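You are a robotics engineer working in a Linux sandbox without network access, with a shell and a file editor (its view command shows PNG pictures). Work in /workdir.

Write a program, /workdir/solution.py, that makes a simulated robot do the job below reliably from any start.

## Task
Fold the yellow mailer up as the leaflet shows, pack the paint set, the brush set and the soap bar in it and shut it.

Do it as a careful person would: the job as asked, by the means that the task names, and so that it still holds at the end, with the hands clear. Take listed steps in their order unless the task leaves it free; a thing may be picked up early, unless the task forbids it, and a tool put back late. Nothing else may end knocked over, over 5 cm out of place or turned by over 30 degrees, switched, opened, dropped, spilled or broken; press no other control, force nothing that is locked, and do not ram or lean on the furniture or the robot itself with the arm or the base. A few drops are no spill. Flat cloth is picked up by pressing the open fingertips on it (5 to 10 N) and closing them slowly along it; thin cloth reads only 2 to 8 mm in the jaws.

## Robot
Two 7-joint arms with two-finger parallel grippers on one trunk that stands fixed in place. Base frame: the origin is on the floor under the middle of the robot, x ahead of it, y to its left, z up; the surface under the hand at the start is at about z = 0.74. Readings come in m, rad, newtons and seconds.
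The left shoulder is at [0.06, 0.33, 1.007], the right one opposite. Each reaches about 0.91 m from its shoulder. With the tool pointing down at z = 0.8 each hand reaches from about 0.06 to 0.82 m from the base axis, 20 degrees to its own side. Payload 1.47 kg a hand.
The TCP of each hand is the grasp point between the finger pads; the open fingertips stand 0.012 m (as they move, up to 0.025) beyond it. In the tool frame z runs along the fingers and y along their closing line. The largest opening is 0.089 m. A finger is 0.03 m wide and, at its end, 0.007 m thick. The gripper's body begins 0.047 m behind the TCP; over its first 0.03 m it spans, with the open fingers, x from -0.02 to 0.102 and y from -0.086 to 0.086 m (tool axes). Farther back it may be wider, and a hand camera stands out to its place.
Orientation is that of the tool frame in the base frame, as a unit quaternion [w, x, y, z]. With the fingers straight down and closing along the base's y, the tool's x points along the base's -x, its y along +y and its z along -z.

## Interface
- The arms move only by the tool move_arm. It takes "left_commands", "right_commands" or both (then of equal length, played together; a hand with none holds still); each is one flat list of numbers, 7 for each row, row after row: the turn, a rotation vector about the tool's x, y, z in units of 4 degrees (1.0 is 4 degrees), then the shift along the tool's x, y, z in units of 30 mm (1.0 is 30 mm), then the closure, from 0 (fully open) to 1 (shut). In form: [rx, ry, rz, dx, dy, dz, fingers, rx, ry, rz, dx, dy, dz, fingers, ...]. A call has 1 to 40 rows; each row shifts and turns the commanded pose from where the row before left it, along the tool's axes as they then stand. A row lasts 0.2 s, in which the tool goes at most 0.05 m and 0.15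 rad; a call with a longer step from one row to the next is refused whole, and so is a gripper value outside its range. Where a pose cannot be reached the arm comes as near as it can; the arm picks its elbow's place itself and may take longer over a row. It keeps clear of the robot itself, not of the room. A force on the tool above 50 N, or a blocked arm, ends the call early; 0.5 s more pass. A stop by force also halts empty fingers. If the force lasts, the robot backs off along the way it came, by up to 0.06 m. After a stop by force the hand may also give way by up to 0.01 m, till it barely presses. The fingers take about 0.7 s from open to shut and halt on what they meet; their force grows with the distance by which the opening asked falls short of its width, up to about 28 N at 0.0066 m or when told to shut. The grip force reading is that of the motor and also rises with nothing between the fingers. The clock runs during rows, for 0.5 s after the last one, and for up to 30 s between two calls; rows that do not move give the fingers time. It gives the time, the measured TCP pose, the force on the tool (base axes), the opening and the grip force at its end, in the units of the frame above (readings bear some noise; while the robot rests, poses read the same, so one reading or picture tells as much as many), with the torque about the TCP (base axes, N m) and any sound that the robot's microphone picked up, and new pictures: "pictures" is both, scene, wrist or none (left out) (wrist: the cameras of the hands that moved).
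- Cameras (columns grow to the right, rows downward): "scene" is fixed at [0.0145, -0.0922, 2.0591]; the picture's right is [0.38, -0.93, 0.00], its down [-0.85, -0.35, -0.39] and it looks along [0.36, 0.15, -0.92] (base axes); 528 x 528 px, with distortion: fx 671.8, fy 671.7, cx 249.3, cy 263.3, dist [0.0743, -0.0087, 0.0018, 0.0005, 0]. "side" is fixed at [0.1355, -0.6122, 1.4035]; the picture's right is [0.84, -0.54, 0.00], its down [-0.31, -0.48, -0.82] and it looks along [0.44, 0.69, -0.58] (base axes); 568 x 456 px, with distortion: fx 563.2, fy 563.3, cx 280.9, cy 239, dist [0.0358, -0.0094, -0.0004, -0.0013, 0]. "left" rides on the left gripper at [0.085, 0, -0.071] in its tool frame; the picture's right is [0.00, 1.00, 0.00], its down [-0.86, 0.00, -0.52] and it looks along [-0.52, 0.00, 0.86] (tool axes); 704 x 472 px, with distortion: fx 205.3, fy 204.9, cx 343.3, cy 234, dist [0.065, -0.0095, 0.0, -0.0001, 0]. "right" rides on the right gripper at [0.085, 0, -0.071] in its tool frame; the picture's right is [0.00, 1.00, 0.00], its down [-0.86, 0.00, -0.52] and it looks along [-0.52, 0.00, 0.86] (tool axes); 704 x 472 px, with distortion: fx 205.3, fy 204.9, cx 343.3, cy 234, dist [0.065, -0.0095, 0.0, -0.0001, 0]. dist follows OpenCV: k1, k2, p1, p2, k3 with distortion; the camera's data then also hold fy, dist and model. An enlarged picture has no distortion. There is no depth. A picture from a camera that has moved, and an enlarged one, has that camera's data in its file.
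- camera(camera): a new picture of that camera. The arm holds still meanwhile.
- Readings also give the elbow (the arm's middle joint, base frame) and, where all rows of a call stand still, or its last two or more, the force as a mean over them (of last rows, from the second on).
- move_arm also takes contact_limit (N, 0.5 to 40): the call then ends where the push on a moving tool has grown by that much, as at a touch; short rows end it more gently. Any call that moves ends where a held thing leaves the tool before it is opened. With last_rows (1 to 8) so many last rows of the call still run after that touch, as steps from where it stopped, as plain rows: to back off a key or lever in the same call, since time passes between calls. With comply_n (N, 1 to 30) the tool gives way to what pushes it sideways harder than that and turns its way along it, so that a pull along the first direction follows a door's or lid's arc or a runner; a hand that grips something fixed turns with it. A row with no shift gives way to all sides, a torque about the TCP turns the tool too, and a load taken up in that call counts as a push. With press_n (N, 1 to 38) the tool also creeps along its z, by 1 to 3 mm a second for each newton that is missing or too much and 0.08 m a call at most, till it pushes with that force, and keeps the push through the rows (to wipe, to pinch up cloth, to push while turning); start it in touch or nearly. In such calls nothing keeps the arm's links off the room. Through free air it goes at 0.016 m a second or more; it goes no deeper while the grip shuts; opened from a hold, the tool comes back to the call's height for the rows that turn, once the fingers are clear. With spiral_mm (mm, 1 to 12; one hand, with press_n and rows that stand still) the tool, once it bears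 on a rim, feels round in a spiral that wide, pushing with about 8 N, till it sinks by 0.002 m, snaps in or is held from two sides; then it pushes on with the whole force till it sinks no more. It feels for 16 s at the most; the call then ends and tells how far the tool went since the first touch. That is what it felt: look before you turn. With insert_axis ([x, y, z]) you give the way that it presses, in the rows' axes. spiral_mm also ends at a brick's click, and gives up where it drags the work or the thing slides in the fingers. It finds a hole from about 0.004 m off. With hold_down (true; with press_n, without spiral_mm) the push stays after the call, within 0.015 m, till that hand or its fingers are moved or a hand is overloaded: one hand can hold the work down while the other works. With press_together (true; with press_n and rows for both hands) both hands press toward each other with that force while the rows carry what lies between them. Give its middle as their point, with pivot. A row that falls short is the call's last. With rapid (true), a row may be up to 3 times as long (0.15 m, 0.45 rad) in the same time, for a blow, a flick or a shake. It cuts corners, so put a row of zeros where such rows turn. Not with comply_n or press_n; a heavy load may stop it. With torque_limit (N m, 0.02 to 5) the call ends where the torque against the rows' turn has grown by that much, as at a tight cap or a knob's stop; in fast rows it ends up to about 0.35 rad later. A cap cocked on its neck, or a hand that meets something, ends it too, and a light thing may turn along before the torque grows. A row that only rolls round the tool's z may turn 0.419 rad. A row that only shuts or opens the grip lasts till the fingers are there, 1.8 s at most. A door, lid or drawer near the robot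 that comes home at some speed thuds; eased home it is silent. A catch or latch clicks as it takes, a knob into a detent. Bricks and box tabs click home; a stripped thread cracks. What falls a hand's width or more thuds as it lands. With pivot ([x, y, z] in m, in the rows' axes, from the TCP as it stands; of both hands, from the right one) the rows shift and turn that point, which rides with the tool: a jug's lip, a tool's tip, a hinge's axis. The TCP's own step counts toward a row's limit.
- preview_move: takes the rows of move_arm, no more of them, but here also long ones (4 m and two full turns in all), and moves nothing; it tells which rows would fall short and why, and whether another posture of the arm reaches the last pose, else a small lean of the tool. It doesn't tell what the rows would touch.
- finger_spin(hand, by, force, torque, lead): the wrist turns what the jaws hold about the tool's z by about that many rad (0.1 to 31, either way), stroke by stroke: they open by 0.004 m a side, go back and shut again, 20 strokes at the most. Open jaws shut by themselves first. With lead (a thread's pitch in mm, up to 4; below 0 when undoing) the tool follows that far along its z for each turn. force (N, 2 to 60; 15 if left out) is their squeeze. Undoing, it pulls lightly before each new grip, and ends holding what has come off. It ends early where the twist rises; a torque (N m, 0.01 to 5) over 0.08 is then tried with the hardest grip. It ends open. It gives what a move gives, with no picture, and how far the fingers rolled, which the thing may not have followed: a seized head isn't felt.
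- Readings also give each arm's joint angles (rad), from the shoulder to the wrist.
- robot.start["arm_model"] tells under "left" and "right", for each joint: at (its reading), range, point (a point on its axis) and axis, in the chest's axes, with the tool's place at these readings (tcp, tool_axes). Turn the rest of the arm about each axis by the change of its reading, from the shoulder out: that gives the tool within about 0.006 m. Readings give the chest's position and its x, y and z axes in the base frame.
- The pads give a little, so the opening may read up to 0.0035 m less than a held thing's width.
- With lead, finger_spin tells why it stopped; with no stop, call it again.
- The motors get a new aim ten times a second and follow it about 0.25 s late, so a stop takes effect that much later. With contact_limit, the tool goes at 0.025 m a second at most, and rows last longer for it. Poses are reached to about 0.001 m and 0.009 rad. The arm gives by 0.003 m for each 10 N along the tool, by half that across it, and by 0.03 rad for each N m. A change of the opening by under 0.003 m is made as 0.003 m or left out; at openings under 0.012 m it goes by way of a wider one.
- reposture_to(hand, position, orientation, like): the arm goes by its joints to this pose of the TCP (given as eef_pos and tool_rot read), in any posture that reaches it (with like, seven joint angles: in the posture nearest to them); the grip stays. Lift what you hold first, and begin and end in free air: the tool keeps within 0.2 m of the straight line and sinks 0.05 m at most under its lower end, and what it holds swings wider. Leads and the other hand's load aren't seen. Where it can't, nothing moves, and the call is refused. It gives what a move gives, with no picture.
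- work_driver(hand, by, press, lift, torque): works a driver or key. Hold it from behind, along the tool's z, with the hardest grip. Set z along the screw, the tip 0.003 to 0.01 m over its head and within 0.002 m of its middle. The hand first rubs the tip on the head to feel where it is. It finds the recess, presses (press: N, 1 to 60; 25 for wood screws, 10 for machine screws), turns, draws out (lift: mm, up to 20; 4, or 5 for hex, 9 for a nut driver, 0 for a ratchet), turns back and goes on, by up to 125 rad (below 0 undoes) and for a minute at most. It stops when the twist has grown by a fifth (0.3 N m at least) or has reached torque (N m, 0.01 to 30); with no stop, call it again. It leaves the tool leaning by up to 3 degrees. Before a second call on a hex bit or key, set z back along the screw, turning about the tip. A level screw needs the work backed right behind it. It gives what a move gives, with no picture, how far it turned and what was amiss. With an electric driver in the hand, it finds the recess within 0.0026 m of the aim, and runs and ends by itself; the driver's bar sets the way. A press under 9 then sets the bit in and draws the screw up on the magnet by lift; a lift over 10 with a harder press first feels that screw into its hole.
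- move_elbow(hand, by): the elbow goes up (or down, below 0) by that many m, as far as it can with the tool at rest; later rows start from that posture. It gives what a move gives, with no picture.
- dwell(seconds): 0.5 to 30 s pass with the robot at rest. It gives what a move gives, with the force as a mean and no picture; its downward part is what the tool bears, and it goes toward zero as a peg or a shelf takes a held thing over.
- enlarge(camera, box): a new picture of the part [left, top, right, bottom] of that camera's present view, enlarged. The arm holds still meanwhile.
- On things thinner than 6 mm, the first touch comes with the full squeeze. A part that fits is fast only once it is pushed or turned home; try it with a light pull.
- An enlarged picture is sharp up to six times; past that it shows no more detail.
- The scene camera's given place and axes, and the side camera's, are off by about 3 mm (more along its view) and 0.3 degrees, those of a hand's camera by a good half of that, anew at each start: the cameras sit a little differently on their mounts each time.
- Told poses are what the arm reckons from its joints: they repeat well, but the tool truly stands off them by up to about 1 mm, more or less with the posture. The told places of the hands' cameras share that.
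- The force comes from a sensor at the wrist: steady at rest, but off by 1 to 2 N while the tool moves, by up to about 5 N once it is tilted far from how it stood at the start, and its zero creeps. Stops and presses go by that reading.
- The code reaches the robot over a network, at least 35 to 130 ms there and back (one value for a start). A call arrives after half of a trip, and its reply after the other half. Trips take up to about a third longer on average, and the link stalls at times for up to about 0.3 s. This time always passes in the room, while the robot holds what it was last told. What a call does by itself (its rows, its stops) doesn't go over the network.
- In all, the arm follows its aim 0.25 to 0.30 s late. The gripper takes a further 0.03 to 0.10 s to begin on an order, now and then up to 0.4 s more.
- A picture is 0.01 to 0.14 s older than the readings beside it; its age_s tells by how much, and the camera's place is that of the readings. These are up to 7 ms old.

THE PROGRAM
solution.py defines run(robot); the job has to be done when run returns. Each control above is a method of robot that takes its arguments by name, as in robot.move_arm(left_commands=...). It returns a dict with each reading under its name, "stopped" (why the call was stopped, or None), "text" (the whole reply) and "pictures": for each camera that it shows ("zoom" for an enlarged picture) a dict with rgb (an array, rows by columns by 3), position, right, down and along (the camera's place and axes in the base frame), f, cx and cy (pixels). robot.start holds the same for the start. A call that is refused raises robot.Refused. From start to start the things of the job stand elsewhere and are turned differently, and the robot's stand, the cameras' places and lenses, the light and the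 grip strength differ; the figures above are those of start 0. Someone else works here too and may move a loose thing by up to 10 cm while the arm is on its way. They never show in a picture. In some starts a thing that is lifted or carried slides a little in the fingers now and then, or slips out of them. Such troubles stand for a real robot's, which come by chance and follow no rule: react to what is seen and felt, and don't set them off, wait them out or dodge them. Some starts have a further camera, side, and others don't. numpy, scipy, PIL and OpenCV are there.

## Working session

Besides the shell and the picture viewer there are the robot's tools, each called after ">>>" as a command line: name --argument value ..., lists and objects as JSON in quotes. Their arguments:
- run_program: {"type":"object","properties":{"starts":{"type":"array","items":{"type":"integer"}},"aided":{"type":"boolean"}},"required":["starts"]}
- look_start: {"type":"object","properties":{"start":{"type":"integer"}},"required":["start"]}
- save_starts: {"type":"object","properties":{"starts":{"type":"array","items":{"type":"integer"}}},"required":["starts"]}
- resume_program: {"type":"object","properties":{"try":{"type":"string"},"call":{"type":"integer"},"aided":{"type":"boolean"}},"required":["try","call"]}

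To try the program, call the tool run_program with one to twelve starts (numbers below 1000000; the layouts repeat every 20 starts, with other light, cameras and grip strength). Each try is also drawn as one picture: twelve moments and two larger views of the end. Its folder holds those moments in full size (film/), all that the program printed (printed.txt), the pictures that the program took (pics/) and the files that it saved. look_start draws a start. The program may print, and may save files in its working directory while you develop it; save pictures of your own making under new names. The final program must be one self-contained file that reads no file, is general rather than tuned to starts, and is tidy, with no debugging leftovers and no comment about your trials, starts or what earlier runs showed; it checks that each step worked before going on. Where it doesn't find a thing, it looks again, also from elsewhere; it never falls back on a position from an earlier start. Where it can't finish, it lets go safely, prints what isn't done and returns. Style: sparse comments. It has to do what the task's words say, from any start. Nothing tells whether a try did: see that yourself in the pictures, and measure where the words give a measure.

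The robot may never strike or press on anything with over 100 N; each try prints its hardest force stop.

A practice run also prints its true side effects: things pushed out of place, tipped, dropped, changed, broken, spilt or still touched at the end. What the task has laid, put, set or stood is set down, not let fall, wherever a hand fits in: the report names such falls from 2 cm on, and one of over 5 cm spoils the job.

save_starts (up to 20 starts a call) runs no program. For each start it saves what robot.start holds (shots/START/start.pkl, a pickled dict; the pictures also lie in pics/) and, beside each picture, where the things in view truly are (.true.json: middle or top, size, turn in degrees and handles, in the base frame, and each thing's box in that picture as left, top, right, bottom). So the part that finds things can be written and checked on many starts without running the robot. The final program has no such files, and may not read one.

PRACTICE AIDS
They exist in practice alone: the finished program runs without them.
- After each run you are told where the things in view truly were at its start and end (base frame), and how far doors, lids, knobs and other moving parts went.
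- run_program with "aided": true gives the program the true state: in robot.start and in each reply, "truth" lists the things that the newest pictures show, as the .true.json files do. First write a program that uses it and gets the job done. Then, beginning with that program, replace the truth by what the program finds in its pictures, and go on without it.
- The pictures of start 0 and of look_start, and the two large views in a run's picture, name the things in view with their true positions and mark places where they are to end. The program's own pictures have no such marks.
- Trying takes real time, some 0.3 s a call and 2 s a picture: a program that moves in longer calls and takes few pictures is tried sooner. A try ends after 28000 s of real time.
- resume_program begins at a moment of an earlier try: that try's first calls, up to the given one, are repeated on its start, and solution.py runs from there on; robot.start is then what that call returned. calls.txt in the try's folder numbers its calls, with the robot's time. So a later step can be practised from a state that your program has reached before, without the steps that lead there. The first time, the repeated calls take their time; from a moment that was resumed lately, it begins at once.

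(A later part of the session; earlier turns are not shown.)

>>> run_program --starts '[40,45,43,44,46,47,50,51,53,54,55,58]' --aided true

```text
start 40: the program ran to its end; ended at 836 s after 422 calls; force stops 0; side effects: none; picture: runs/072_start40/film.png
truly, at the start (base frame, m): yellow mailer middle [0.45, 0.025, 0.741], turned -92.0 degrees; paint set middle [0.398, 0.343, 0.749], turned -175.0 degrees; yellow mailer inside top [0.454, 0.025, 0.743], turned -92.0 degrees; brush set middle [0.649, -0.24, 0.748], turned -14.0 degrees; soap bar middle [0.6, 0.2, 0.749], turned 167.0 degrees; yellow mailer right wall top middle [0.445, -0.135, 0.741], turned to 0.0 degrees (shut 90.0, open 0.0); yellow mailer right inner wall middle [0.444, -0.169, 0.741], turned to 0.0 degrees (shut 90.0, open 0.0); yellow mailer right outer wall middle [0.446, -0.1, 0.741], turned to 0.0 degrees (shut 90.0, open 0.0); yellow mailer right front ear middle [0.354, -0.09, 0.741], turned to -0.0 degrees (shut 90.0, open 0.0); yellow mailer left inner wall middle [0.455, 0.219, 0.741], turned to 0.0 degrees (shut 90.0, open 0.0); yellow mailer right back ear middle [0.538, -0.095, 0.741], turned to 0.0 degrees (shut 90.0, open 0.0); yellow mailer left wall top middle [0.454, 0.185, 0.741], turned to 0.0 degrees (shut 90.0, open 0.0); yellow mailer left outer wall middle [0.453, 0.15, 0.741], turned to 0.0 degrees (shut 90.0, open 0.0); yellow mailer left front ear middle [0.361, 0.145, 0.741], turned to -0.0 degrees (shut 90.0, open 0.0); yellow mailer front wall middle [0.357, 0.028, 0.741], turned to 0.0 degrees (shut 90.0, open 0.0); yellow mailer left back ear middle [0.545, 0.14, 0.741], turned to 0.0 degrees (shut 90.0, open 0.0)
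truly, at the end (base frame, m): yellow mailer middle [0.526, 0.005, 0.741], turned -89.0 degrees; paint set middle [0.525, 0.025, 0.752], turned 1.0 degrees; yellow mailer inside top [0.53, 0.005, 0.743], turned -89.0 degrees; brush set middle [0.514, 0.0, 0.769], turned 91.0 degrees; soap bar middle [0.517, -0.049, 0.752], turned 1.0 degrees; yellow mailer left wall top middle [0.525, 0.095, 0.804], turned to 94.9 degrees (shut 90.0, open 0.0); yellow mailer right wall top middle [0.527, -0.085, 0.804], turned to 93.8 degrees (shut 90.0, open 0.0); yellow mailer left front ear middle [0.491, 0.095, 0.772], turned to 89.5 degrees (shut 90.0, open 0.0); yellow mailer left outer wall middle [0.525, 0.099, 0.773], turned to 89.6 degrees (shut 90.0, open 0.0); yellow mailer right front ear middle [0.493, -0.085, 0.772], turned to 89.5 degrees (shut 90.0, open 0.0); yellow mailer left lid wing middle [0.526, 0.088, 0.779], turned to 88.0 degrees (shut 90.0, open 0.0); yellow mailer left inner wall middle [0.525, 0.092, 0.773], turned to 85.5 degrees (shut 90.0, open 0.0); yellow mailer right outer wall middle [0.528, -0.088, 0.773], turned to 89.6 degrees (shut 90.0, open 0.0); yellow mailer right lid wing middle [0.528, -0.077, 0.779], turned to 89.0 degrees (shut 90.0, open 0.0); yellow mailer right inner wall middle [0.527, -0.081, 0.773], turned to 85.5 degrees (shut 90.0, open 0.0); yellow mailer left back ear middle [0.559, 0.096, 0.771], turned to 89.6 degrees (shut 90.0, open 0.0)
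truly, parts that move: yellow mailer right wall top turns from 90 (shut) to 0 (open) degrees: 0 at the start, -0.1 to 98.7 on the way, 93.8 at the end; yellow mailer right inner wall turns from 90 (shut) to 0 (open) degrees: 0 at the start, 0 to 108.5 on the way, 85.5 at the end; yellow mailer right outer wall turns from 90 (shut) to 0 (open) degrees: 0 at the start, 0 to 93 on the way, 89.6 at the end; yellow mailer right front ear turns from 90 (shut) to 0 (open) degrees: -0 at the start, -0.2 to 150.3 on the way, 89.5 at the end; yellow mailer left inner wall turns from 90 (shut) to 0 (open) degrees: 0 at the start, 0 to 109 on the way, 85.5 at the end; yellow mailer right back ear turns from 90 (shut) to 0 (open) degrees: 0 at the start, -1.2 to 151.6 on the way, 89.6 at the end; yellow mailer left wall top turns from 90 (shut) to 0 (open) degrees: 0 at the start, -0.1 to 98.7 on the way, 94.9 at the end; yellow mailer left outer wall turns from 90 (shut) to 0 (open) degrees: 0 at the start, 0 to 90.4 on the way, 89.6 at the end
== done 422 mishaps ['#12 stopped in row 7 (left hand): the held thing left ']

start 45: the program ran to its end; ended at 946 s after 480 calls; force stops 0; side effects: none; picture: runs/072_start45/film.png
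truly, at the start (base frame, m): yellow mailer middle [0.525, -0.076, 0.741], turned -88.0 degrees; paint set middle [0.626, 0.279, 0.749], turned -51.0 degrees; yellow mailer inside top [0.529, -0.076, 0.743], turned -88.0 degrees; brush set middle [0.714, -0.3, 0.748], turned -80.0 degrees; soap bar middle [0.684, 0.174, 0.749], turned -9.0 degrees; yellow mailer left inner wall middle [0.517, 0.118, 0.741], turned to 0.0 degrees (shut 90.0, open 0.0); yellow mailer left wall top middle [0.518, 0.084, 0.741], turned to 0.0 degrees (shut 90.0, open 0.0); yellow mailer left front ear middle [0.428, 0.037, 0.741], turned to -0.0 degrees (shut 90.0, open 0.0); yellow mailer right front ear middle [0.438, -0.197, 0.741], turned to -0.0 degrees (shut 90.0, open 0.0); yellow mailer left outer wall middle [0.519, 0.049, 0.741], turned to 0.0 degrees (shut 90.0, open 0.0); yellow mailer right outer wall middle [0.53, -0.201, 0.741], turned to 0.0 degrees (shut 90.0, open 0.0); yellow mailer front wall middle [0.432, -0.08, 0.741], turned to 0.0 degrees (shut 90.0, open 0.0); yellow mailer right wall top middle [0.532, -0.236, 0.741], turned to 0.0 degrees (shut 90.0, open 0.0); yellow mailer right inner wall middle [0.533, -0.27, 0.741], turned to 0.0 degrees (shut 90.0, open 0.0); yellow mailer left back ear middle [0.611, 0.045, 0.741], turned to 0.0 degrees (shut 90.0, open 0.0); yellow mailer right back ear middle [0.621, -0.189, 0.741], turned to 0.0 degrees (shut 90.0, open 0.0)
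truly, at the end (base frame, m): yellow mailer middle [0.525, 0.0, 0.741], turned -90.0 degrees; paint set middle [0.526, 0.018, 0.752], turned -180.0 degrees; yellow mailer inside top [0.529, 0.0, 0.743], turned -90.0 degrees; brush set middle [0.512, -0.008, 0.769], turned -90.0 degrees; soap bar middle [0.518, -0.056, 0.752], turned 179.0 degrees; yellow mailer right wall top middle [0.525, -0.091, 0.804], turned to 92.8 degrees (shut 90.0, open 0.0); yellow mailer left wall top middle [0.525, 0.09, 0.804], turned to 93.0 degrees (shut 90.0, open 0.0); yellow mailer right front ear middle [0.491, -0.09, 0.772], turned to 89.5 degrees (shut 90.0, open 0.0); yellow mailer left front ear middle [0.491, 0.09, 0.772], turned to 89.5 degrees (shut 90.0, open 0.0); yellow mailer right outer wall middle [0.525, -0.094, 0.773], turned to 89.6 degrees (shut 90.0, open 0.0); yellow mailer left outer wall middle [0.525, 0.093, 0.773], turned to 89.6 degrees (shut 90.0, open 0.0); yellow mailer right lid wing middle [0.526, -0.083, 0.779], turned to 89.0 degrees (shut 90.0, open 0.0); yellow mailer right inner wall middle [0.525, -0.087, 0.773], turned to 86.6 degrees (shut 90.0, open 0.0); yellow mailer left lid wing middle [0.525, 0.082, 0.779], turned to 89.0 degrees (shut 90.0, open 0.0); yellow mailer left inner wall middle [0.525, 0.086, 0.773], turned to 86.3 degrees (shut 90.0, open 0.0); yellow mailer right back ear middle [0.559, -0.09, 0.771], turned to 89.6 degrees (shut 90.0, open 0.0)
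truly, parts that move: yellow mailer left inner wall turns from 90 (shut) to 0 (open) degrees: 0 at the start, 0 to 108.6 on the way, 86.3 at the end; yellow mailer left wall top turns from 90 (shut) to 0 (open) degrees: 0 at the start, 0 to 98.4 on the way, 93 at the end; yellow mailer left front ear turns from 90 (shut) to 0 (open) degrees: -0 at the start, -0.7 to 148.3 on the way, 89.5 at the end; yellow mailer right front ear turns from 90 (shut) to 0 (open) degrees: -0 at the start, -0.7 to 149.5 on the way, 89.5 at the end; yellow mailer left outer wall turns from 90 (shut) to 0 (open) degrees: 0 at the start, 0 to 90.4 on the way, 89.6 at the end; yellow mailer right outer wall turns from 90 (shut) to 0 (open) degrees: 0 at the start, 0 to 93.2 on the way, 89.6 at the end; yellow mailer front wall turns from 90 (shut) to 0 (open) degrees: 0 at the start, 0 to 134.7 on the way, 89.3 at the end; yellow mailer right wall top turns from 90 (shut) to 0 (open) degrees: 0 at the start, -0.1 to 98.2 on the way, 92.8 at the end
== done 480 mishaps ["#399 the brush set couldn't be picked up"]

start 43: the program ran to its end; ended at 819 s after 407 calls; force stops 0; side effects: none; picture: runs/072_start43/film.png
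truly, at the start (base frame, m): yellow mailer middle [0.495, 0.018, 0.741], turned -100.0 degrees; paint set middle [0.428, 0.251, 0.749], turned 168.0 degrees; yellow mailer inside top [0.499, 0.018, 0.743], turned -100.0 degrees; brush set middle [0.632, -0.39, 0.748], turned 110.0 degrees; soap bar middle [0.57, 0.439, 0.749], turned -48.0 degrees; yellow mailer right wall top middle [0.466, -0.139, 0.741], turned to 0.0 degrees (shut 90.0, open 0.0); yellow mailer right inner wall middle [0.46, -0.173, 0.741], turned to 0.0 degrees (shut 90.0, open 0.0); yellow mailer right outer wall middle [0.472, -0.105, 0.741], turned to 0.0 degrees (shut 90.0, open 0.0); yellow mailer right front ear middle [0.384, -0.081, 0.741], turned to -0.0 degrees (shut 90.0, open 0.0); yellow mailer right back ear middle [0.564, -0.114, 0.741], turned to 0.0 degrees (shut 90.0, open 0.0); yellow mailer front wall middle [0.404, 0.035, 0.741], turned to 0.0 degrees (shut 90.0, open 0.0); yellow mailer left front ear middle [0.426, 0.15, 0.741], turned to -0.0 degrees (shut 90.0, open 0.0); yellow mailer back wall middle [0.587, 0.001, 0.741], turned to -0.0 degrees (shut 90.0, open 0.0); yellow mailer left wall top middle [0.524, 0.176, 0.741], turned to 0.0 degrees (shut 90.0, open 0.0); yellow mailer left inner wall middle [0.53, 0.209, 0.741], turned to 0.0 degrees (shut 90.0, open 0.0); yellow mailer right lid wing middle [0.658, -0.119, 0.741], turned to 0.0 degrees (shut 90.0, open 0.0)
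truly, at the end (base frame, m): yellow mailer middle [0.529, -0.002, 0.741], turned -90.0 degrees; paint set middle [0.53, 0.017, 0.752], turned 0.0 degrees; yellow mailer inside top [0.533, -0.002, 0.743], turned -90.0 degrees; brush set middle [0.518, -0.006, 0.769], turned 89.0 degrees; soap bar middle [0.519, -0.058, 0.752], turned 179.0 degrees; yellow mailer right wall top middle [0.529, -0.092, 0.804], turned to 91.5 degrees (shut 90.0, open 0.0); yellow mailer left wall top middle [0.53, 0.088, 0.804], turned to 92.4 degrees (shut 90.0, open 0.0); yellow mailer right front ear middle [0.494, -0.092, 0.772], turned to 89.5 degrees (shut 90.0, open 0.0); yellow mailer left front ear middle [0.496, 0.088, 0.772], turned to 89.5 degrees (shut 90.0, open 0.0); yellow mailer right outer wall middle [0.529, -0.096, 0.773], turned to 89.6 degrees (shut 90.0, open 0.0); yellow mailer left outer wall middle [0.53, 0.091, 0.773], turned to 89.6 degrees (shut 90.0, open 0.0); yellow mailer right lid wing middle [0.529, -0.085, 0.779], turned to 89.0 degrees (shut 90.0, open 0.0); yellow mailer right inner wall middle [0.529, -0.089, 0.773], turned to 87.9 degrees (shut 90.0, open 0.0); yellow mailer left lid wing middle [0.53, 0.08, 0.779], turned to 89.0 degrees (shut 90.0, open 0.0); yellow mailer left inner wall middle [0.53, 0.084, 0.773], turned to 86.9 degrees (shut 90.0, open 0.0); yellow mailer right back ear middle [0.562, -0.093, 0.771], turned to 89.6 degrees (shut 90.0, open 0.0)
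truly, parts that move: yellow mailer right wall top turns from 90 (shut) to 0 (open) degrees: 0 at the start, 0 to 98.2 on the way, 91.5 at the end; yellow mailer right inner wall turns from 90 (shut) to 0 (open) degrees: 0 at the start, 0 to 109.7 on the way, 87.9 at the end; yellow mailer right outer wall turns from 90 (shut) to 0 (open) degrees: 0 at the start, 0 to 93.3 on the way, 89.6 at the end; yellow mailer right front ear turns from 90 (shut) to 0 (open) degrees: -0 at the start, -0.1 to 149.3 on the way, 89.5 at the end; yellow mailer right back ear turns from 90 (shut) to 0 (open) degrees: 0 at the start, -1.2 to 151.7 on the way, 89.6 at the end; yellow mailer front wall turns from 90 (shut) to 0 (open) degrees: 0 at the start, 0 to 133.9 on the way, 89.3 at the end; yellow mailer left front ear turns from 90 (shut) to 0 (open) degrees: -0 at the start, -0.1 to 148.8 on the way, 89.5 at the end; yellow mailer back wall turns from 90 (shut) to 0 (open) degrees: -0 at the start, -0.1 to 136.5 on the way, 91.1 at the end
== done 407 mishaps []

start 44: the program ran to its end; ended at 815 s after 411 calls; force stops 0; side effects: none; picture: runs/072_start44/film.png
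truly, at the start (base frame, m): yellow mailer middle [0.56, 0.035, 0.741], turned -83.0 degrees; paint set middle [0.449, 0.276, 0.749], turned -112.0 degrees; yellow mailer inside top [0.564, 0.035, 0.743], turned -83.0 degrees; brush set middle [0.511, -0.328, 0.748], turned 131.0 degrees; soap bar middle [0.559, 0.423, 0.749], turned 40.0 degrees; yellow mailer right front ear middle [0.482, -0.092, 0.741], turned to -0.0 degrees (shut 90.0, open 0.0); yellow mailer front wall middle [0.467, 0.024, 0.741], turned to 0.0 degrees (shut 90.0, open 0.0); yellow mailer right outer wall middle [0.574, -0.089, 0.741], turned to 0.0 degrees (shut 90.0, open 0.0); yellow mailer right wall top middle [0.578, -0.124, 0.741], turned to 0.0 degrees (shut 90.0, open 0.0); yellow mailer right inner wall middle [0.582, -0.158, 0.741], turned to 0.0 degrees (shut 90.0, open 0.0); yellow mailer left front ear middle [0.455, 0.141, 0.741], turned to -0.0 degrees (shut 90.0, open 0.0); yellow mailer right back ear middle [0.664, -0.071, 0.741], turned to 0.0 degrees (shut 90.0, open 0.0); yellow mailer left inner wall middle [0.537, 0.228, 0.741], turned to 0.0 degrees (shut 90.0, open 0.0); yellow mailer left wall top middle [0.541, 0.194, 0.741], turned to 0.0 degrees (shut 90.0, open 0.0); yellow mailer back wall middle [0.652, 0.046, 0.741], turned to -0.0 degrees (shut 90.0, open 0.0); yellow mailer left outer wall middle [0.545, 0.159, 0.741], turned to 0.0 degrees (shut 90.0, open 0.0)
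truly, at the end (base frame, m): yellow mailer middle [0.526, -0.002, 0.741], turned -90.0 degrees; paint set middle [0.528, 0.017, 0.752], turned 0.0 degrees; yellow mailer inside top [0.53, -0.002, 0.743], turned -90.0 degrees; brush set middle [0.513, -0.007, 0.769], turned 90.0 degrees; soap bar middle [0.517, -0.057, 0.752], turned 180.0 degrees; yellow mailer right wall top middle [0.526, -0.093, 0.804], turned to 91.4 degrees (shut 90.0, open 0.0); yellow mailer left wall top middle [0.525, 0.088, 0.804], turned to 92.9 degrees (shut 90.0, open 0.0); yellow mailer right front ear middle [0.491, -0.093, 0.772], turned to 89.5 degrees (shut 90.0, open 0.0); yellow mailer left front ear middle [0.491, 0.088, 0.772], turned to 89.5 degrees (shut 90.0, open 0.0); yellow mailer right outer wall middle [0.526, -0.096, 0.773], turned to 89.6 degrees (shut 90.0, open 0.0); yellow mailer left outer wall middle [0.525, 0.091, 0.773], turned to 89.6 degrees (shut 90.0, open 0.0); yellow mailer right lid wing middle [0.526, -0.085, 0.779], turned to 89.0 degrees (shut 90.0, open 0.0); yellow mailer right inner wall middle [0.526, -0.089, 0.773], turned to 87.9 degrees (shut 90.0, open 0.0); yellow mailer left lid wing middle [0.526, 0.08, 0.779], turned to 89.0 degrees (shut 90.0, open 0.0); yellow mailer left inner wall middle [0.525, 0.084, 0.773], turned to 86.5 degrees (shut 90.0, open 0.0); yellow mailer right back ear middle [0.559, -0.092, 0.771], turned to 89.6 degrees (shut 90.0, open 0.0)
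truly, parts that move: yellow mailer right front ear turns from 90 (shut) to 0 (open) degrees: -0 at the start, -0.1 to 148.5 on the way, 89.5 at the end; yellow mailer front wall turns from 90 (shut) to 0 (open) degrees: 0 at the start, 0 to 134 on the way, 89.3 at the end; yellow mailer right outer wall turns from 90 (shut) to 0 (open) degrees: 0 at the start, 0 to 92.5 on the way, 89.6 at the end; yellow mailer right wall top turns from 90 (shut) to 0 (open) degrees: 0 at the start, -0.1 to 98.3 on the way, 91.4 at the end; yellow mailer right inner wall turns from 90 (shut) to 0 (open) degrees: 0 at the start, 0 to 110.4 on the way, 87.9 at the end; yellow mailer left front ear turns from 90 (shut) to 0 (open) degrees: -0 at the start, -0.2 to 149.1 on the way, 89.5 at the end; yellow mailer right back ear turns from 90 (shut) to 0 (open) degrees: 0 at the start, -1.2 to 151.1 on the way, 89.6 at the end; yellow mailer left inner wall turns from 90 (shut) to 0 (open) degrees: 0 at the start, 0 to 109.2 on the way, 86.5 at the end
== done 411 mishaps []

start 46: the program ran to its end; ended at 873 s after 438 calls; force stops 0; side effects: none; picture: runs/072_start46/film.png
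truly, at the start (base frame, m): yellow mailer middle [0.494, -0.164, 0.741], turned 3.0 degrees; paint set middle [0.519, 0.212, 0.749], turned 34.0 degrees; yellow mailer inside top [0.494, -0.16, 0.743], turned 3.0 degrees; brush set middle [0.481, -0.538, 0.748], turned -145.0 degrees; soap bar middle [0.384, 0.183, 0.749], turned -144.0 degrees; yellow mailer tuck flap middle [0.48, 0.108, 0.741], turned to -0.0 degrees (shut 90.0, open 0.0); yellow mailer lid middle [0.484, 0.02, 0.741], turned to -0.0 degrees (shut 90.0, open 0.0); yellow mailer front wall middle [0.499, -0.257, 0.741], turned to 0.0 degrees (shut 90.0, open 0.0); yellow mailer left lid wing middle [0.379, 0.016, 0.741], turned to 0.0 degrees (shut 90.0, open 0.0); yellow mailer left front ear middle [0.382, -0.262, 0.741], turned to -0.0 degrees (shut 90.0, open 0.0); yellow mailer right lid wing middle [0.59, 0.027, 0.741], turned to 0.0 degrees (shut 90.0, open 0.0); yellow mailer right front ear middle [0.616, -0.249, 0.741], turned to -0.0 degrees (shut 90.0, open 0.0); yellow mailer back wall middle [0.489, -0.071, 0.741], turned to -0.0 degrees (shut 90.0, open 0.0); yellow mailer left back ear middle [0.372, -0.079, 0.741], turned to 0.0 degrees (shut 90.0, open 0.0); yellow mailer right back ear middle [0.606, -0.066, 0.741], turned to 0.0 degrees (shut 90.0, open 0.0); yellow mailer left outer wall middle [0.369, -0.171, 0.741], turned to -0.0 degrees (shut 90.0, open 0.0)
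truly, at the end (base frame, m): yellow mailer middle [0.527, -0.004, 0.741], turned -89.0 degrees; paint set middle [0.528, 0.014, 0.752], turned -179.0 degrees; yellow mailer inside top [0.531, -0.004, 0.743], turned -89.0 degrees; brush set middle [0.514, -0.005, 0.769], turned 91.0 degrees; soap bar middle [0.52, -0.061, 0.752], turned 0.0 degrees; yellow mailer right wall top middle [0.528, -0.094, 0.804], turned to 92.8 degrees (shut 90.0, open 0.0); yellow mailer left wall top middle [0.526, 0.086, 0.804], turned to 92.9 degrees (shut 90.0, open 0.0); yellow mailer right front ear middle [0.493, -0.094, 0.772], turned to 89.5 degrees (shut 90.0, open 0.0); yellow mailer left front ear middle [0.491, 0.086, 0.772], turned to 89.5 degrees (shut 90.0, open 0.0); yellow mailer right outer wall middle [0.528, -0.097, 0.773], turned to 89.6 degrees (shut 90.0, open 0.0); yellow mailer left outer wall middle [0.526, 0.09, 0.773], turned to 89.6 degrees (shut 90.0, open 0.0); yellow mailer right lid wing middle [0.528, -0.086, 0.779], turned to 89.0 degrees (shut 90.0, open 0.0); yellow mailer right inner wall middle [0.528, -0.09, 0.773], turned to 86.6 degrees (shut 90.0, open 0.0); yellow mailer left lid wing middle [0.526, 0.079, 0.779], turned to 89.0 degrees (shut 90.0, open 0.0); yellow mailer left inner wall middle [0.526, 0.083, 0.773], turned to 86.4 degrees (shut 90.0, open 0.0); yellow mailer right back ear middle [0.561, -0.093, 0.771], turned to 89.6 degrees (shut 90.0, open 0.0)
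truly, parts that move: yellow mailer tuck flap turns from 90 (shut) to 0 (open) degrees: -0 at the start, -0 to 108.8 on the way, 89.1 at the end; yellow mailer lid turns from 90 (shut) to 0 (open) degrees: -0 at the start, -1.5 to 90.5 on the way, 90.5 at the end; yellow mailer front wall turns from 90 (shut) to 0 (open) degrees: 0 at the start, 0 to 133.7 on the way, 89.3 at the end; yellow mailer left lid wing turns from 90 (shut) to 0 (open) degrees: 0 at the start, -1.2 to 92.8 on the way, 89 at the end; yellow mailer left front ear turns from 90 (shut) to 0 (open) degrees: -0 at the start, -0.1 to 150.4 on the way, 89.5 at the end; yellow mailer right lid wing turns from 90 (shut) to 0 (open) degrees: 0 at the start, 0 to 95.2 on the way, 89 at the end; yellow mailer right front ear turns from 90 (shut) to 0 (open) degrees: -0 at the start, -0.1 to 148.3 on the way, 89.5 at the end; yellow mailer back wall turns from 90 (shut) to 0 (open) degrees: -0 at the start, -0 to 136.4 on the way, 91.1 at the end
== done 438 mishaps []

start 47: the program ran to its end; ended at 794 s after 394 calls; force stops 0; side effects: none; picture: runs/072_start47/film.png
truly, at the start (base frame, m): yellow mailer middle [0.434, 0.061, 0.741], turned -92.0 degrees; paint set middle [0.402, 0.424, 0.749], turned -21.0 degrees; yellow mailer inside top [0.438, 0.061, 0.743], turned -92.0 degrees; brush set middle [0.354, -0.272, 0.748], turned -60.0 degrees; soap bar middle [0.509, 0.372, 0.749], turned -100.0 degrees; yellow mailer left inner wall middle [0.442, 0.255, 0.741], turned to 0.0 degrees (shut 90.0, open 0.0); yellow mailer left wall top middle [0.44, 0.221, 0.741], turned to 0.0 degrees (shut 90.0, open 0.0); yellow mailer right outer wall middle [0.428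, -0.064, 0.741], turned to 0.0 degrees (shut 90.0, open 0.0); yellow mailer left outer wall middle [0.439, 0.186, 0.741], turned to 0.0 degrees (shut 90.0, open 0.0); yellow mailer right back ear middle [0.52, -0.06, 0.741], turned to 0.0 degrees (shut 90.0, open 0.0); yellow mailer right wall top middle [0.427, -0.098, 0.741], turned to 0.0 degrees (shut 90.0, open 0.0); yellow mailer left back ear middle [0.53, 0.175, 0.741], turned to 0.0 degrees (shut 90.0, open 0.0); yellow mailer back wall middle [0.527, 0.057, 0.741], turned to -0.0 degrees (shut 90.0, open 0.0); yellow mailer right inner wall middle [0.426, -0.133, 0.741], turned to 0.0 degrees (shut 90.0, open 0.0); yellow mailer right front ear middle [0.337, -0.052, 0.741], turned to -0.0 degrees (shut 90.0, open 0.0); yellow mailer left front ear middle [0.347, 0.182, 0.741], turned to -0.0 degrees (shut 90.0, open 0.0)
truly, at the end (base frame, m): yellow mailer middle [0.526, 0.003, 0.742], turned -90.0 degrees; paint set middle [0.524, 0.021, 0.752], turned -179.0 degrees; yellow mailer inside top [0.53, 0.003, 0.743], turned -90.0 degrees; brush set middle [0.512, 0.0, 0.769], turned -90.0 degrees; soap bar middle [0.517, -0.053, 0.752], turned 0.0 degrees; yellow mailer left wall top middle [0.526, 0.093, 0.804], turned to 94.9 degrees (shut 90.0, open 0.0); yellow mailer right wall top middle [0.526, -0.087, 0.804], turned to 92.2 degrees (shut 90.0, open 0.0); yellow mailer left front ear middle [0.492, 0.093, 0.772], turned to 89.5 degrees (shut 90.0, open 0.0); yellow mailer right front ear middle [0.492, -0.087, 0.772], turned to 89.5 degrees (shut 90.0, open 0.0); yellow mailer left outer wall middle [0.526, 0.096, 0.773], turned to 89.6 degrees (shut 90.0, open 0.0); yellow mailer left lid wing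 middle [0.526, 0.086, 0.779], turned to 88.0 degrees (shut 90.0, open 0.0); yellow mailer left inner wall middle [0.526, 0.09, 0.773], turned to 85.5 degrees (shut 90.0, open 0.0); yellow mailer right outer wall middle [0.526, -0.091, 0.773], turned to 89.6 degrees (shut 90.0, open 0.0); yellow mailer right lid wing middle [0.527, -0.08, 0.779], turned to 89.0 degrees (shut 90.0, open 0.0); yellow mailer right inner wall middle [0.526, -0.083, 0.773], turned to 87.2 degrees (shut 90.0, open 0.0); yellow mailer left back ear middle [0.559, 0.093, 0.771], turned to 89.6 degrees (shut 90.0, open 0.0)
truly, parts that move: yellow mailer left inner wall turns from 90 (shut) to 0 (open) degrees: 0 at the start, 0 to 109 on the way, 85.5 at the end; yellow mailer left wall top turns from 90 (shut) to 0 (open) degrees: 0 at the start, -0.1 to 98.4 on the way, 94.9 at the end; yellow mailer right outer wall turns from 90 (shut) to 0 (open) degrees: 0 at the start, 0 to 92.9 on the way, 89.6 at the end; yellow mailer left outer wall turns from 90 (shut) to 0 (open) degrees: 0 at the start, 0 to 90.4 on the way, 89.6 at the end; yellow mailer right back ear turns from 90 (shut) to 0 (open) degrees: 0 at the start, -1.2 to 151.6 on the way, 89.6 at the end; yellow mailer right wall top turns from 90 (shut) to 0 (open) degrees: 0 at the start, 0 to 98.5 on the way, 92.2 at the end; yellow mailer left back ear turns from 90 (shut) to 0 (open) degrees: 0 at the start, -1.3 to 151.6 on the way, 89.6 at the end; yellow mailer back wall turns from 90 (shut) to 0 (open) degrees: -0 at the start, -0.3 to 136.2 on the way, 91 at the end
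== done 394 mishaps []

start 50: the program ran to its end; ended at 839 s after 422 calls; force stops 0; side effects: none; picture: runs/072_start50/film.png
truly, at the start (base frame, m): yellow mailer middle [0.557, 0.033, 0.741], turned -105.0 degrees; paint set middle [0.788, 0.374, 0.749], turned 14.0 degrees; yellow mailer inside top [0.56, 0.032, 0.743], turned -105.0 degrees; brush set middle [0.579, -0.353, 0.748], turned 174.0 degrees; soap bar middle [0.745, 0.169, 0.749], turned -3.0 degrees; yellow mailer right inner wall middle [0.506, -0.154, 0.741], turned to 0.0 degrees (shut 90.0, open 0.0); yellow mailer right wall top middle [0.515, -0.121, 0.741], turned to 0.0 degrees (shut 90.0, open 0.0); yellow mailer right front ear middle [0.437, -0.056, 0.741], turned to -0.0 degrees (shut 90.0, open 0.0); yellow mailer right outer wall middle [0.524, -0.088, 0.741], turned to 0.0 degrees (shut 90.0, open 0.0); yellow mailer left front ear middle [0.499, 0.17, 0.741], turned to -0.0 degrees (shut 90.0, open 0.0); yellow mailer right back ear middle [0.614, -0.104, 0.741], turned to 0.0 degrees (shut 90.0, open 0.0); yellow mailer front wall middle [0.467, 0.057, 0.741], turned to 0.0 degrees (shut 90.0, open 0.0); yellow mailer left wall top middle [0.598, 0.187, 0.741], turned to 0.0 degrees (shut 90.0, open 0.0); yellow mailer left inner wall middle [0.607, 0.22, 0.741], turned to 0.0 degrees (shut 90.0, open 0.0); yellow mailer left outer wall middle [0.589, 0.154, 0.741], turned to 0.0 degrees (shut 90.0, open 0.0); yellow mailer right lid wing middle [0.708, -0.117, 0.741], turned to 0.0 degrees (shut 90.0, open 0.0)
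truly, at the end (base frame, m): yellow mailer middle [0.527, 0.002, 0.742], turned -89.0 degrees; paint set middle [0.531, 0.019, 0.752], turned -179.0 degrees; yellow mailer inside top [0.531, 0.002, 0.743], turned -89.0 degrees; brush set middle [0.518, -0.002, 0.769], turned 91.0 degrees; soap bar middle [0.525, -0.054, 0.752], turned -179.0 degrees; yellow mailer left wall top middle [0.525, 0.092, 0.804], turned to 94.9 degrees (shut 90.0, open 0.0); yellow mailer right wall top middle [0.529, -0.088, 0.804], turned to 91.4 degrees (shut 90.0, open 0.0); yellow mailer left front ear middle [0.491, 0.092, 0.772], turned to 89.5 degrees (shut 90.0, open 0.0); yellow mailer right front ear middle [0.494, -0.089, 0.772], turned to 89.5 degrees (shut 90.0, open 0.0); yellow mailer left outer wall middle [0.525, 0.096, 0.773], turned to 89.6 degrees (shut 90.0, open 0.0); yellow mailer left lid wing middle [0.526, 0.085, 0.779], turned to 88.0 degrees (shut 90.0, open 0.0); yellow mailer left inner wall middle [0.525, 0.089, 0.773], turned to 85.5 degrees (shut 90.0, open 0.0); yellow mailer right outer wall middle [0.529, -0.091, 0.773], turned to 89.6 degrees (shut 90.0, open 0.0); yellow mailer right lid wing middle [0.529, -0.08, 0.779], turned to 89.0 degrees (shut 90.0, open 0.0); yellow mailer right inner wall middle [0.528, -0.084, 0.773], turned to 88.0 degrees (shut 90.0, open 0.0); yellow mailer left back ear middle [0.559, 0.093, 0.771], turned to 89.6 degrees (shut 90.0, open 0.0)
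truly, parts that move: yellow mailer right inner wall turns from 90 (shut) to 0 (open) degrees: 0 at the start, 0 to 109.5 on the way, 88 at the end; yellow mailer right wall top turns from 90 (shut) to 0 (open) degrees: 0 at the start, -0.1 to 98.2 on the way, 91.4 at the end; yellow mailer right front ear turns from 90 (shut) to 0 (open) degrees: -0 at the start, -0.2 to 148.5 on the way, 89.5 at the end; yellow mailer right outer wall turns from 90 (shut) to 0 (open) degrees: 0 at the start, 0 to 92.5 on the way, 89.6 at the end; yellow mailer left front ear turns from 90 (shut) to 0 (open) degrees: -0 at the start, -0.2 to 149.2 on the way, 89.5 at the end; yellow mailer right back ear turns from 90 (shut) to 0 (open) degrees: 0 at the start, -1.2 to 151.2 on the way, 89.6 at the end; yellow mailer front wall turns from 90 (shut) to 0 (open) degrees: 0 at the start, 0 to 134.2 on the way, 89.3 at the end; yellow mailer left wall top turns from 90 (shut) to 0 (open) degrees: 0 at the start, 0 to 98.8 on the way, 94.9 at the end
== done 422 mishaps []

start 51: the program ran to its end; ended at 794 s after 396 calls; force stops 0; side effects: none; picture: runs/072_start51/film.png
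truly, at the start (base frame, m): yellow mailer middle [0.454, -0.043, 0.741], turned -87.0 degrees; paint set middle [0.491, 0.246, 0.749], turned 61.0 degrees; yellow mailer inside top [0.458, -0.043, 0.743], turned -87.0 degrees; brush set middle [0.369, -0.49, 0.748], turned 85.0 degrees; soap bar middle [0.585, 0.145, 0.749], turned -108.0 degrees; yellow mailer left wall top middle [0.445, 0.117, 0.741], turned to 0.0 degrees (shut 90.0, open 0.0); yellow mailer left outer wall middle [0.447, 0.082, 0.741], turned to 0.0 degrees (shut 90.0, open 0.0); yellow mailer left inner wall middle [0.444, 0.151, 0.741], turned to 0.0 degrees (shut 90.0, open 0.0); yellow mailer left back ear middle [0.539, 0.079, 0.741], turned to 0.0 degrees (shut 90.0, open 0.0); yellow mailer left front ear middle [0.356, 0.07, 0.741], turned to -0.0 degrees (shut 90.0, open 0.0); yellow mailer right wall top middle [0.462, -0.202, 0.741], turned to 0.0 degrees (shut 90.0, open 0.0); yellow mailer right outer wall middle [0.46, -0.168, 0.741], turned to 0.0 degrees (shut 90.0, open 0.0); yellow mailer right inner wall middle [0.464, -0.237, 0.741], turned to 0.0 degrees (shut 90.0, open 0.0); yellow mailer right front ear middle [0.368, -0.165, 0.741], turned to -0.0 degrees (shut 90.0, open 0.0); yellow mailer back wall middle [0.547, -0.038, 0.741], turned to -0.0 degrees (shut 90.0, open 0.0); yellow mailer front wall middle [0.361, -0.048, 0.741], turned to 0.0 degrees (shut 90.0, open 0.0)
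truly, at the end (base frame, m): yellow mailer middle [0.529, -0.002, 0.742], turned -88.0 degrees; yellow mailer inside top [0.533, -0.002, 0.743], turned -88.0 degrees; brush set middle [0.518, -0.004, 0.769], turned 92.0 degrees; soap bar middle [0.523, -0.057, 0.752], turned -179.0 degrees; yellow mailer right wall top middle [0.532, -0.092, 0.804], turned to 93.7 degrees (shut 90.0, open 0.0); yellow mailer left wall top middle [0.526, 0.088, 0.804], turned to 94.9 degrees (shut 90.0, open 0.0); yellow mailer right front ear middle [0.497, -0.094, 0.772], turned to 89.5 degrees (shut 90.0, open 0.0); yellow mailer left front ear middle [0.491, 0.087, 0.772], turned to 89.5 degrees (shut 90.0, open 0.0); yellow mailer right outer wall middle [0.532, -0.096, 0.773], turned to 89.6 degrees (shut 90.0, open 0.0); yellow mailer left outer wall middle [0.526, 0.091, 0.773], turned to 89.6 degrees (shut 90.0, open 0.0); yellow mailer right lid wing middle [0.532, -0.085, 0.779], turned to 88.0 degrees (shut 90.0, open 0.0); yellow mailer right inner wall middle [0.532, -0.089, 0.773], turned to 86.7 degrees (shut 90.0, open 0.0); yellow mailer left lid wing middle [0.526, 0.08, 0.779], turned to 88.0 degrees (shut 90.0, open 0.0); yellow mailer left inner wall middle [0.526, 0.085, 0.773], turned to 85.5 degrees (shut 90.0, open 0.0); yellow mailer left back ear middle [0.559, 0.089, 0.771], turned to 89.6 degrees (shut 90.0, open 0.0); yellow mailer right back ear middle [0.565, -0.091, 0.771], turned to 89.6 degrees (shut 90.0, open 0.0)
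truly, parts that move: yellow mailer left wall top turns from 90 (shut) to 0 (open) degrees: 0 at the start, 0 to 98.3 on the way, 94.9 at the end; yellow mailer left outer wall turns from 90 (shut) to 0 (open) degrees: 0 at the start, 0 to 90.4 on the way, 89.6 at the end; yellow mailer left inner wall turns from 90 (shut) to 0 (open) degrees: 0 at the start, 0 to 109.4 on the way, 85.5 at the end; yellow mailer left back ear turns from 90 (shut) to 0 (open) degrees: 0 at the start, -1.6 to 151.3 on the way, 89.6 at the end; yellow mailer left front ear turns from 90 (shut) to 0 (open) degrees: -0 at the start, -0.2 to 150.2 on the way, 89.5 at the end; yellow mailer right wall top turns from 90 (shut) to 0 (open) degrees: 0 at the start, 0 to 99 on the way, 93.7 at the end; yellow mailer right outer wall turns from 90 (shut) to 0 (open) degrees: 0 at the start, 0 to 92.3 on the way, 89.6 at the end; yellow mailer right inner wall turns from 90 (shut) to 0 (open) degrees: 0 at the start, 0 to 109.7 on the way, 86.7 at the end
== done 396 mishaps []

start 53: the program ran to its end; ended at 830 s after 422 calls; force stops 0; side effects: none; picture: runs/072_start53/film.png
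truly, at the start (base frame, m): yellow mailer middle [0.402, -0.009, 0.741], turned -65.0 degrees; paint set middle [0.495, 0.432, 0.749], turned 66.0 degrees; yellow mailer inside top [0.406, -0.007, 0.743], turned -65.0 degrees; brush set middle [0.376, -0.388, 0.748], turned -108.0 degrees; soap bar middle [0.515, 0.271, 0.749], turned -168.0 degrees; yellow mailer right outer wall middle [0.455, -0.122, 0.741], turned to 0.0 degrees (shut 90.0, open 0.0); yellow mailer right wall top middle [0.47, -0.153, 0.741], turned to 0.0 degrees (shut 90.0, open 0.0); yellow mailer right inner wall middle [0.485, -0.184, 0.741], turned to 0.0 degrees (shut 90.0, open 0.0); yellow mailer right front ear middle [0.369, -0.154, 0.741], turned to -0.0 degrees (shut 90.0, open 0.0); yellow mailer right back ear middle [0.535, -0.076, 0.741], turned to 0.0 degrees (shut 90.0, open 0.0); yellow mailer front wall middle [0.318, -0.048, 0.741], turned to 0.0 degrees (shut 90.0, open 0.0); yellow mailer back wall middle [0.486, 0.031, 0.741], turned to -0.0 degrees (shut 90.0, open 0.0); yellow mailer left back ear middle [0.435, 0.137, 0.741], turned to 0.0 degrees (shut 90.0, open 0.0); yellow mailer left wall top middle [0.334, 0.136, 0.741], turned to 0.0 degrees (shut 90.0, open 0.0); yellow mailer left inner wall middle [0.319, 0.167, 0.741], turned to 0.0 degrees (shut 90.0, open 0.0); yellow mailer left lid wing middle [0.525, 0.166, 0.741], turned to 0.0 degrees (shut 90.0, open 0.0)
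truly, at the end (base frame, m): yellow mailer middle [0.525, -0.004, 0.741], turned -88.0 degrees; paint set middle [0.523, 0.012, 0.752], turned -178.0 degrees; yellow mailer inside top [0.529, -0.004, 0.743], turned -88.0 degrees; brush set middle [0.513, -0.01, 0.769], turned 91.0 degrees; soap bar middle [0.518, -0.063, 0.752], turned 1.0 degrees; yellow mailer right wall top middle [0.528, -0.094, 0.804], turned to 92.9 degrees (shut 90.0, open 0.0); yellow mailer left wall top middle [0.523, 0.086, 0.804], turned to 92.8 degrees (shut 90.0, open 0.0); yellow mailer right front ear middle [0.494, -0.095, 0.772], turned to 89.5 degrees (shut 90.0, open 0.0); yellow mailer left front ear middle [0.488, 0.085, 0.772], turned to 89.5 degrees (shut 90.0, open 0.0); yellow mailer right outer wall middle [0.528, -0.098, 0.773], turned to 89.6 degrees (shut 90.0, open 0.0); yellow mailer left outer wall middle [0.523, 0.089, 0.773], turned to 89.6 degrees (shut 90.0, open 0.0); yellow mailer right lid wing middle [0.528, -0.086, 0.779], turned to 89.0 degrees (shut 90.0, open 0.0); yellow mailer right inner wall middle [0.528, -0.09, 0.773], turned to 86.5 degrees (shut 90.0, open 0.0); yellow mailer left lid wing middle [0.523, 0.078, 0.779], turned to 89.0 degrees (shut 90.0, open 0.0); yellow mailer left inner wall middle [0.523, 0.082, 0.773], turned to 86.5 degrees (shut 90.0, open 0.0); yellow mailer right back ear middle [0.561, -0.093, 0.771], turned to 89.6 degrees (shut 90.0, open 0.0)
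truly, parts that move: yellow mailer right outer wall turns from 90 (shut) to 0 (open) degrees: 0 at the start, 0 to 93.2 on the way, 89.6 at the end; yellow mailer right wall top turns from 90 (shut) to 0 (open) degrees: 0 at the start, -0.1 to 98.9 on the way, 92.9 at the end; yellow mailer right inner wall turns from 90 (shut) to 0 (open) degrees: 0 at the start, 0 to 109.5 on the way, 86.5 at the end; yellow mailer right front ear turns from 90 (shut) to 0 (open) degrees: -0 at the start, -0 to 148.8 on the way, 89.5 at the end; yellow mailer right back ear turns from 90 (shut) to 0 (open) degrees: 0 at the start, -1.2 to 152.4 on the way, 89.6 at the end; yellow mailer front wall turns from 90 (shut) to 0 (open) degrees: 0 at the start, 0 to 133.4 on the way, 89.4 at the end; yellow mailer back wall turns from 90 (shut) to 0 (open) degrees: -0 at the start, -0 to 136.2 on the way, 90.9 at the end; yellow mailer left back ear turns from 90 (shut) to 0 (open) degrees: 0 at the start, -1.4 to 152.1 on the way, 89.5 at the end
== done 422 mishaps []

start 54: the program ran to its end; ended at 838 s after 432 calls; force stops 0; side effects: none; picture: runs/072_start54/film.png
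truly, at the start (base frame, m): yellow mailer middle [0.505, -0.097, 0.741], turned -102.0 degrees; paint set middle [0.479, 0.232, 0.749], turned -24.0 degrees; yellow mailer inside top [0.508, -0.098, 0.743], turned -102.0 degrees; brush set middle [0.543, -0.395, 0.748], turned -138.0 degrees; soap bar middle [0.65, 0.273, 0.749], turned 123.0 degrees; yellow mailer left inner wall middle [0.545, 0.093, 0.741], turned to 0.0 degrees (shut 90.0, open 0.0); yellow mailer left wall top middle [0.538, 0.06, 0.741], turned to 0.0 degrees (shut 90.0, open 0.0); yellow mailer left front ear middle [0.44, 0.037, 0.741], turned to -0.0 degrees (shut 90.0, open 0.0); yellow mailer right front ear middle [0.39, -0.192, 0.741], turned to -0.0 degrees (shut 90.0, open 0.0); yellow mailer right outer wall middle [0.478, -0.219, 0.741], turned to 0.0 degrees (shut 90.0, open 0.0); yellow mailer left outer wall middle [0.531, 0.025, 0.741], turned to 0.0 degrees (shut 90.0, open 0.0); yellow mailer front wall middle [0.414, -0.077, 0.741], turned to 0.0 degrees (shut 90.0, open 0.0); yellow mailer right wall top middle [0.471, -0.253, 0.741], turned to 0.0 degrees (shut 90.0, open 0.0); yellow mailer right inner wall middle [0.464, -0.287, 0.741], turned to 0.0 degrees (shut 90.0, open 0.0); yellow mailer right back ear middle [0.57, -0.231, 0.741], turned to 0.0 degrees (shut 90.0, open 0.0); yellow mailer back wall middle [0.596, -0.116, 0.741], turned to -0.0 degrees (shut 90.0, open 0.0)
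truly, at the end (base frame, m): yellow mailer middle [0.526, 0.0, 0.741], turned -89.0 degrees; paint set middle [0.528, 0.019, 0.752], turned -180.0 degrees; yellow mailer inside top [0.53, 0.0, 0.743], turned -89.0 degrees; brush set middle [0.514, -0.003, 0.769], turned 90.0 degrees; soap bar middle [0.519, -0.055, 0.752], turned 0.0 degrees; yellow mailer right wall top middle [0.527, -0.09, 0.804], turned to 93.9 degrees (shut 90.0, open 0.0); yellow mailer left wall top middle [0.525, 0.09, 0.804], turned to 93.4 degrees (shut 90.0, open 0.0); yellow mailer right front ear middle [0.493, -0.091, 0.772], turned to 89.5 degrees (shut 90.0, open 0.0); yellow mailer left front ear middle [0.491, 0.09, 0.772], turned to 89.5 degrees (shut 90.0, open 0.0); yellow mailer right outer wall middle [0.527, -0.094, 0.773], turned to 89.6 degrees (shut 90.0, open 0.0); yellow mailer left outer wall middle [0.525, 0.093, 0.773], turned to 89.6 degrees (shut 90.0, open 0.0); yellow mailer right lid wing middle [0.527, -0.083, 0.779], turned to 89.0 degrees (shut 90.0, open 0.0); yellow mailer left lid wing middle [0.526, 0.082, 0.779], turned to 89.0 degrees (shut 90.0, open 0.0); yellow mailer right inner wall middle [0.527, -0.087, 0.773], turned to 85.5 degrees (shut 90.0, open 0.0); yellow mailer left inner wall middle [0.526, 0.086, 0.773], turned to 86.0 degrees (shut 90.0, open 0.0); yellow mailer left back ear middle [0.559, 0.09, 0.771], turned to 89.6 degrees (shut 90.0, open 0.0)
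truly, parts that move: yellow mailer left inner wall turns from 90 (shut) to 0 (open) degrees: 0 at the start, 0 to 109.3 on the way, 86 at the end; yellow mailer left wall top turns from 90 (shut) to 0 (open) degrees: 0 at the start, -0.1 to 98.3 on the way, 93.4 at the end; yellow mailer left front ear turns from 90 (shut) to 0 (open) degrees: -0 at the start, -1 to 148.6 on the way, 89.5 at the end; yellow mailer right front ear turns from 90 (shut) to 0 (open) degrees: -0 at the start, -1 to 148.9 on the way, 89.5 at the end; yellow mailer right outer wall turns from 90 (shut) to 0 (open) degrees: 0 at the start, 0 to 92.2 on the way, 89.6 at the end; yellow mailer left outer wall turns from 90 (shut) to 0 (open) degrees: 0 at the start, 0 to 90.4 on the way, 89.6 at the end; yellow mailer front wall turns from 90 (shut) to 0 (open) degrees: 0 at the start, 0 to 135 on the way, 89.3 at the end; yellow mailer right wall top turns from 90 (shut) to 0 (open) degrees: 0 at the start, -0.1 to 98.5 on the way, 93.9 at the end
== done 432 mishaps ['#12 stopped in row 9 (left hand): the held thing left ']

start 55: the program ran to its end; ended at 799 s after 408 calls; force stops 0; side effects: none; picture: runs/072_start55/film.png
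truly, at the start (base frame, m): yellow mailer middle [0.558, 0.07, 0.741], turned -85.0 degrees; paint set middle [0.697, 0.336, 0.749], turned 89.0 degrees; yellow mailer inside top [0.562, 0.07, 0.743], turned -85.0 degrees; brush set middle [0.516, -0.281, 0.748], turned -173.0 degrees; soap bar middle [0.584, 0.476, 0.749], turned 77.0 degrees; yellow mailer right front ear middle [0.476, -0.055, 0.741], turned to -0.0 degrees (shut 90.0, open 0.0); yellow mailer front wall middle [0.466, 0.062, 0.741], turned to 0.0 degrees (shut 90.0, open 0.0); yellow mailer left front ear middle [0.458, 0.179, 0.741], turned to -0.0 degrees (shut 90.0, open 0.0); yellow mailer right outer wall middle [0.568, -0.055, 0.741], turned to 0.0 degrees (shut 90.0, open 0.0); yellow mailer right wall top middle [0.571, -0.09, 0.741], turned to 0.0 degrees (shut 90.0, open 0.0); yellow mailer left inner wall middle [0.543, 0.263, 0.741], turned to 0.0 degrees (shut 90.0, open 0.0); yellow mailer left wall top middle [0.545, 0.229, 0.741], turned to 0.0 degrees (shut 90.0, open 0.0); yellow mailer right inner wall middle [0.574, -0.124, 0.741], turned to 0.0 degrees (shut 90.0, open 0.0); yellow mailer left outer wall middle [0.548, 0.194, 0.741], turned to 0.0 degrees (shut 90.0, open 0.0); yellow mailer right back ear middle [0.659, -0.04, 0.741], turned to 0.0 degrees (shut 90.0, open 0.0); yellow mailer left back ear middle [0.64, 0.194, 0.741], turned to 0.0 degrees (shut 90.0, open 0.0)
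truly, at the end (base frame, m): yellow mailer middle [0.527, 0.002, 0.741], turned -90.0 degrees; paint set middle [0.527, 0.02, 0.752], turned -180.0 degrees; yellow mailer inside top [0.531, 0.002, 0.743], turned -90.0 degrees; brush set middle [0.515, -0.002, 0.769], turned 90.0 degrees; soap bar middle [0.519, -0.054, 0.752], turned 179.0 degrees; yellow mailer left wall top middle [0.527, 0.092, 0.804], turned to 92.8 degrees (shut 90.0, open 0.0); yellow mailer right wall top middle [0.527, -0.089, 0.804], turned to 91.5 degrees (shut 90.0, open 0.0); yellow mailer left front ear middle [0.493, 0.092, 0.772], turned to 89.5 degrees (shut 90.0, open 0.0); yellow mailer right front ear middle [0.492, -0.088, 0.772], turned to 89.5 degrees (shut 90.0, open 0.0); yellow mailer left outer wall middle [0.527, 0.095, 0.773], turned to 89.6 degrees (shut 90.0, open 0.0); yellow mailer right outer wall middle [0.526, -0.092, 0.773], turned to 89.6 degrees (shut 90.0, open 0.0); yellow mailer left lid wing middle [0.528, 0.084, 0.779], turned to 89.0 degrees (shut 90.0, open 0.0); yellow mailer left inner wall middle [0.527, 0.088, 0.773], turned to 86.5 degrees (shut 90.0, open 0.0); yellow mailer right lid wing middle [0.527, -0.081, 0.779], turned to 89.0 degrees (shut 90.0, open 0.0); yellow mailer right inner wall middle [0.527, -0.085, 0.773], turned to 87.8 degrees (shut 90.0, open 0.0); yellow mailer left back ear middle [0.561, 0.091, 0.771], turned to 89.6 degrees (shut 90.0, open 0.0)
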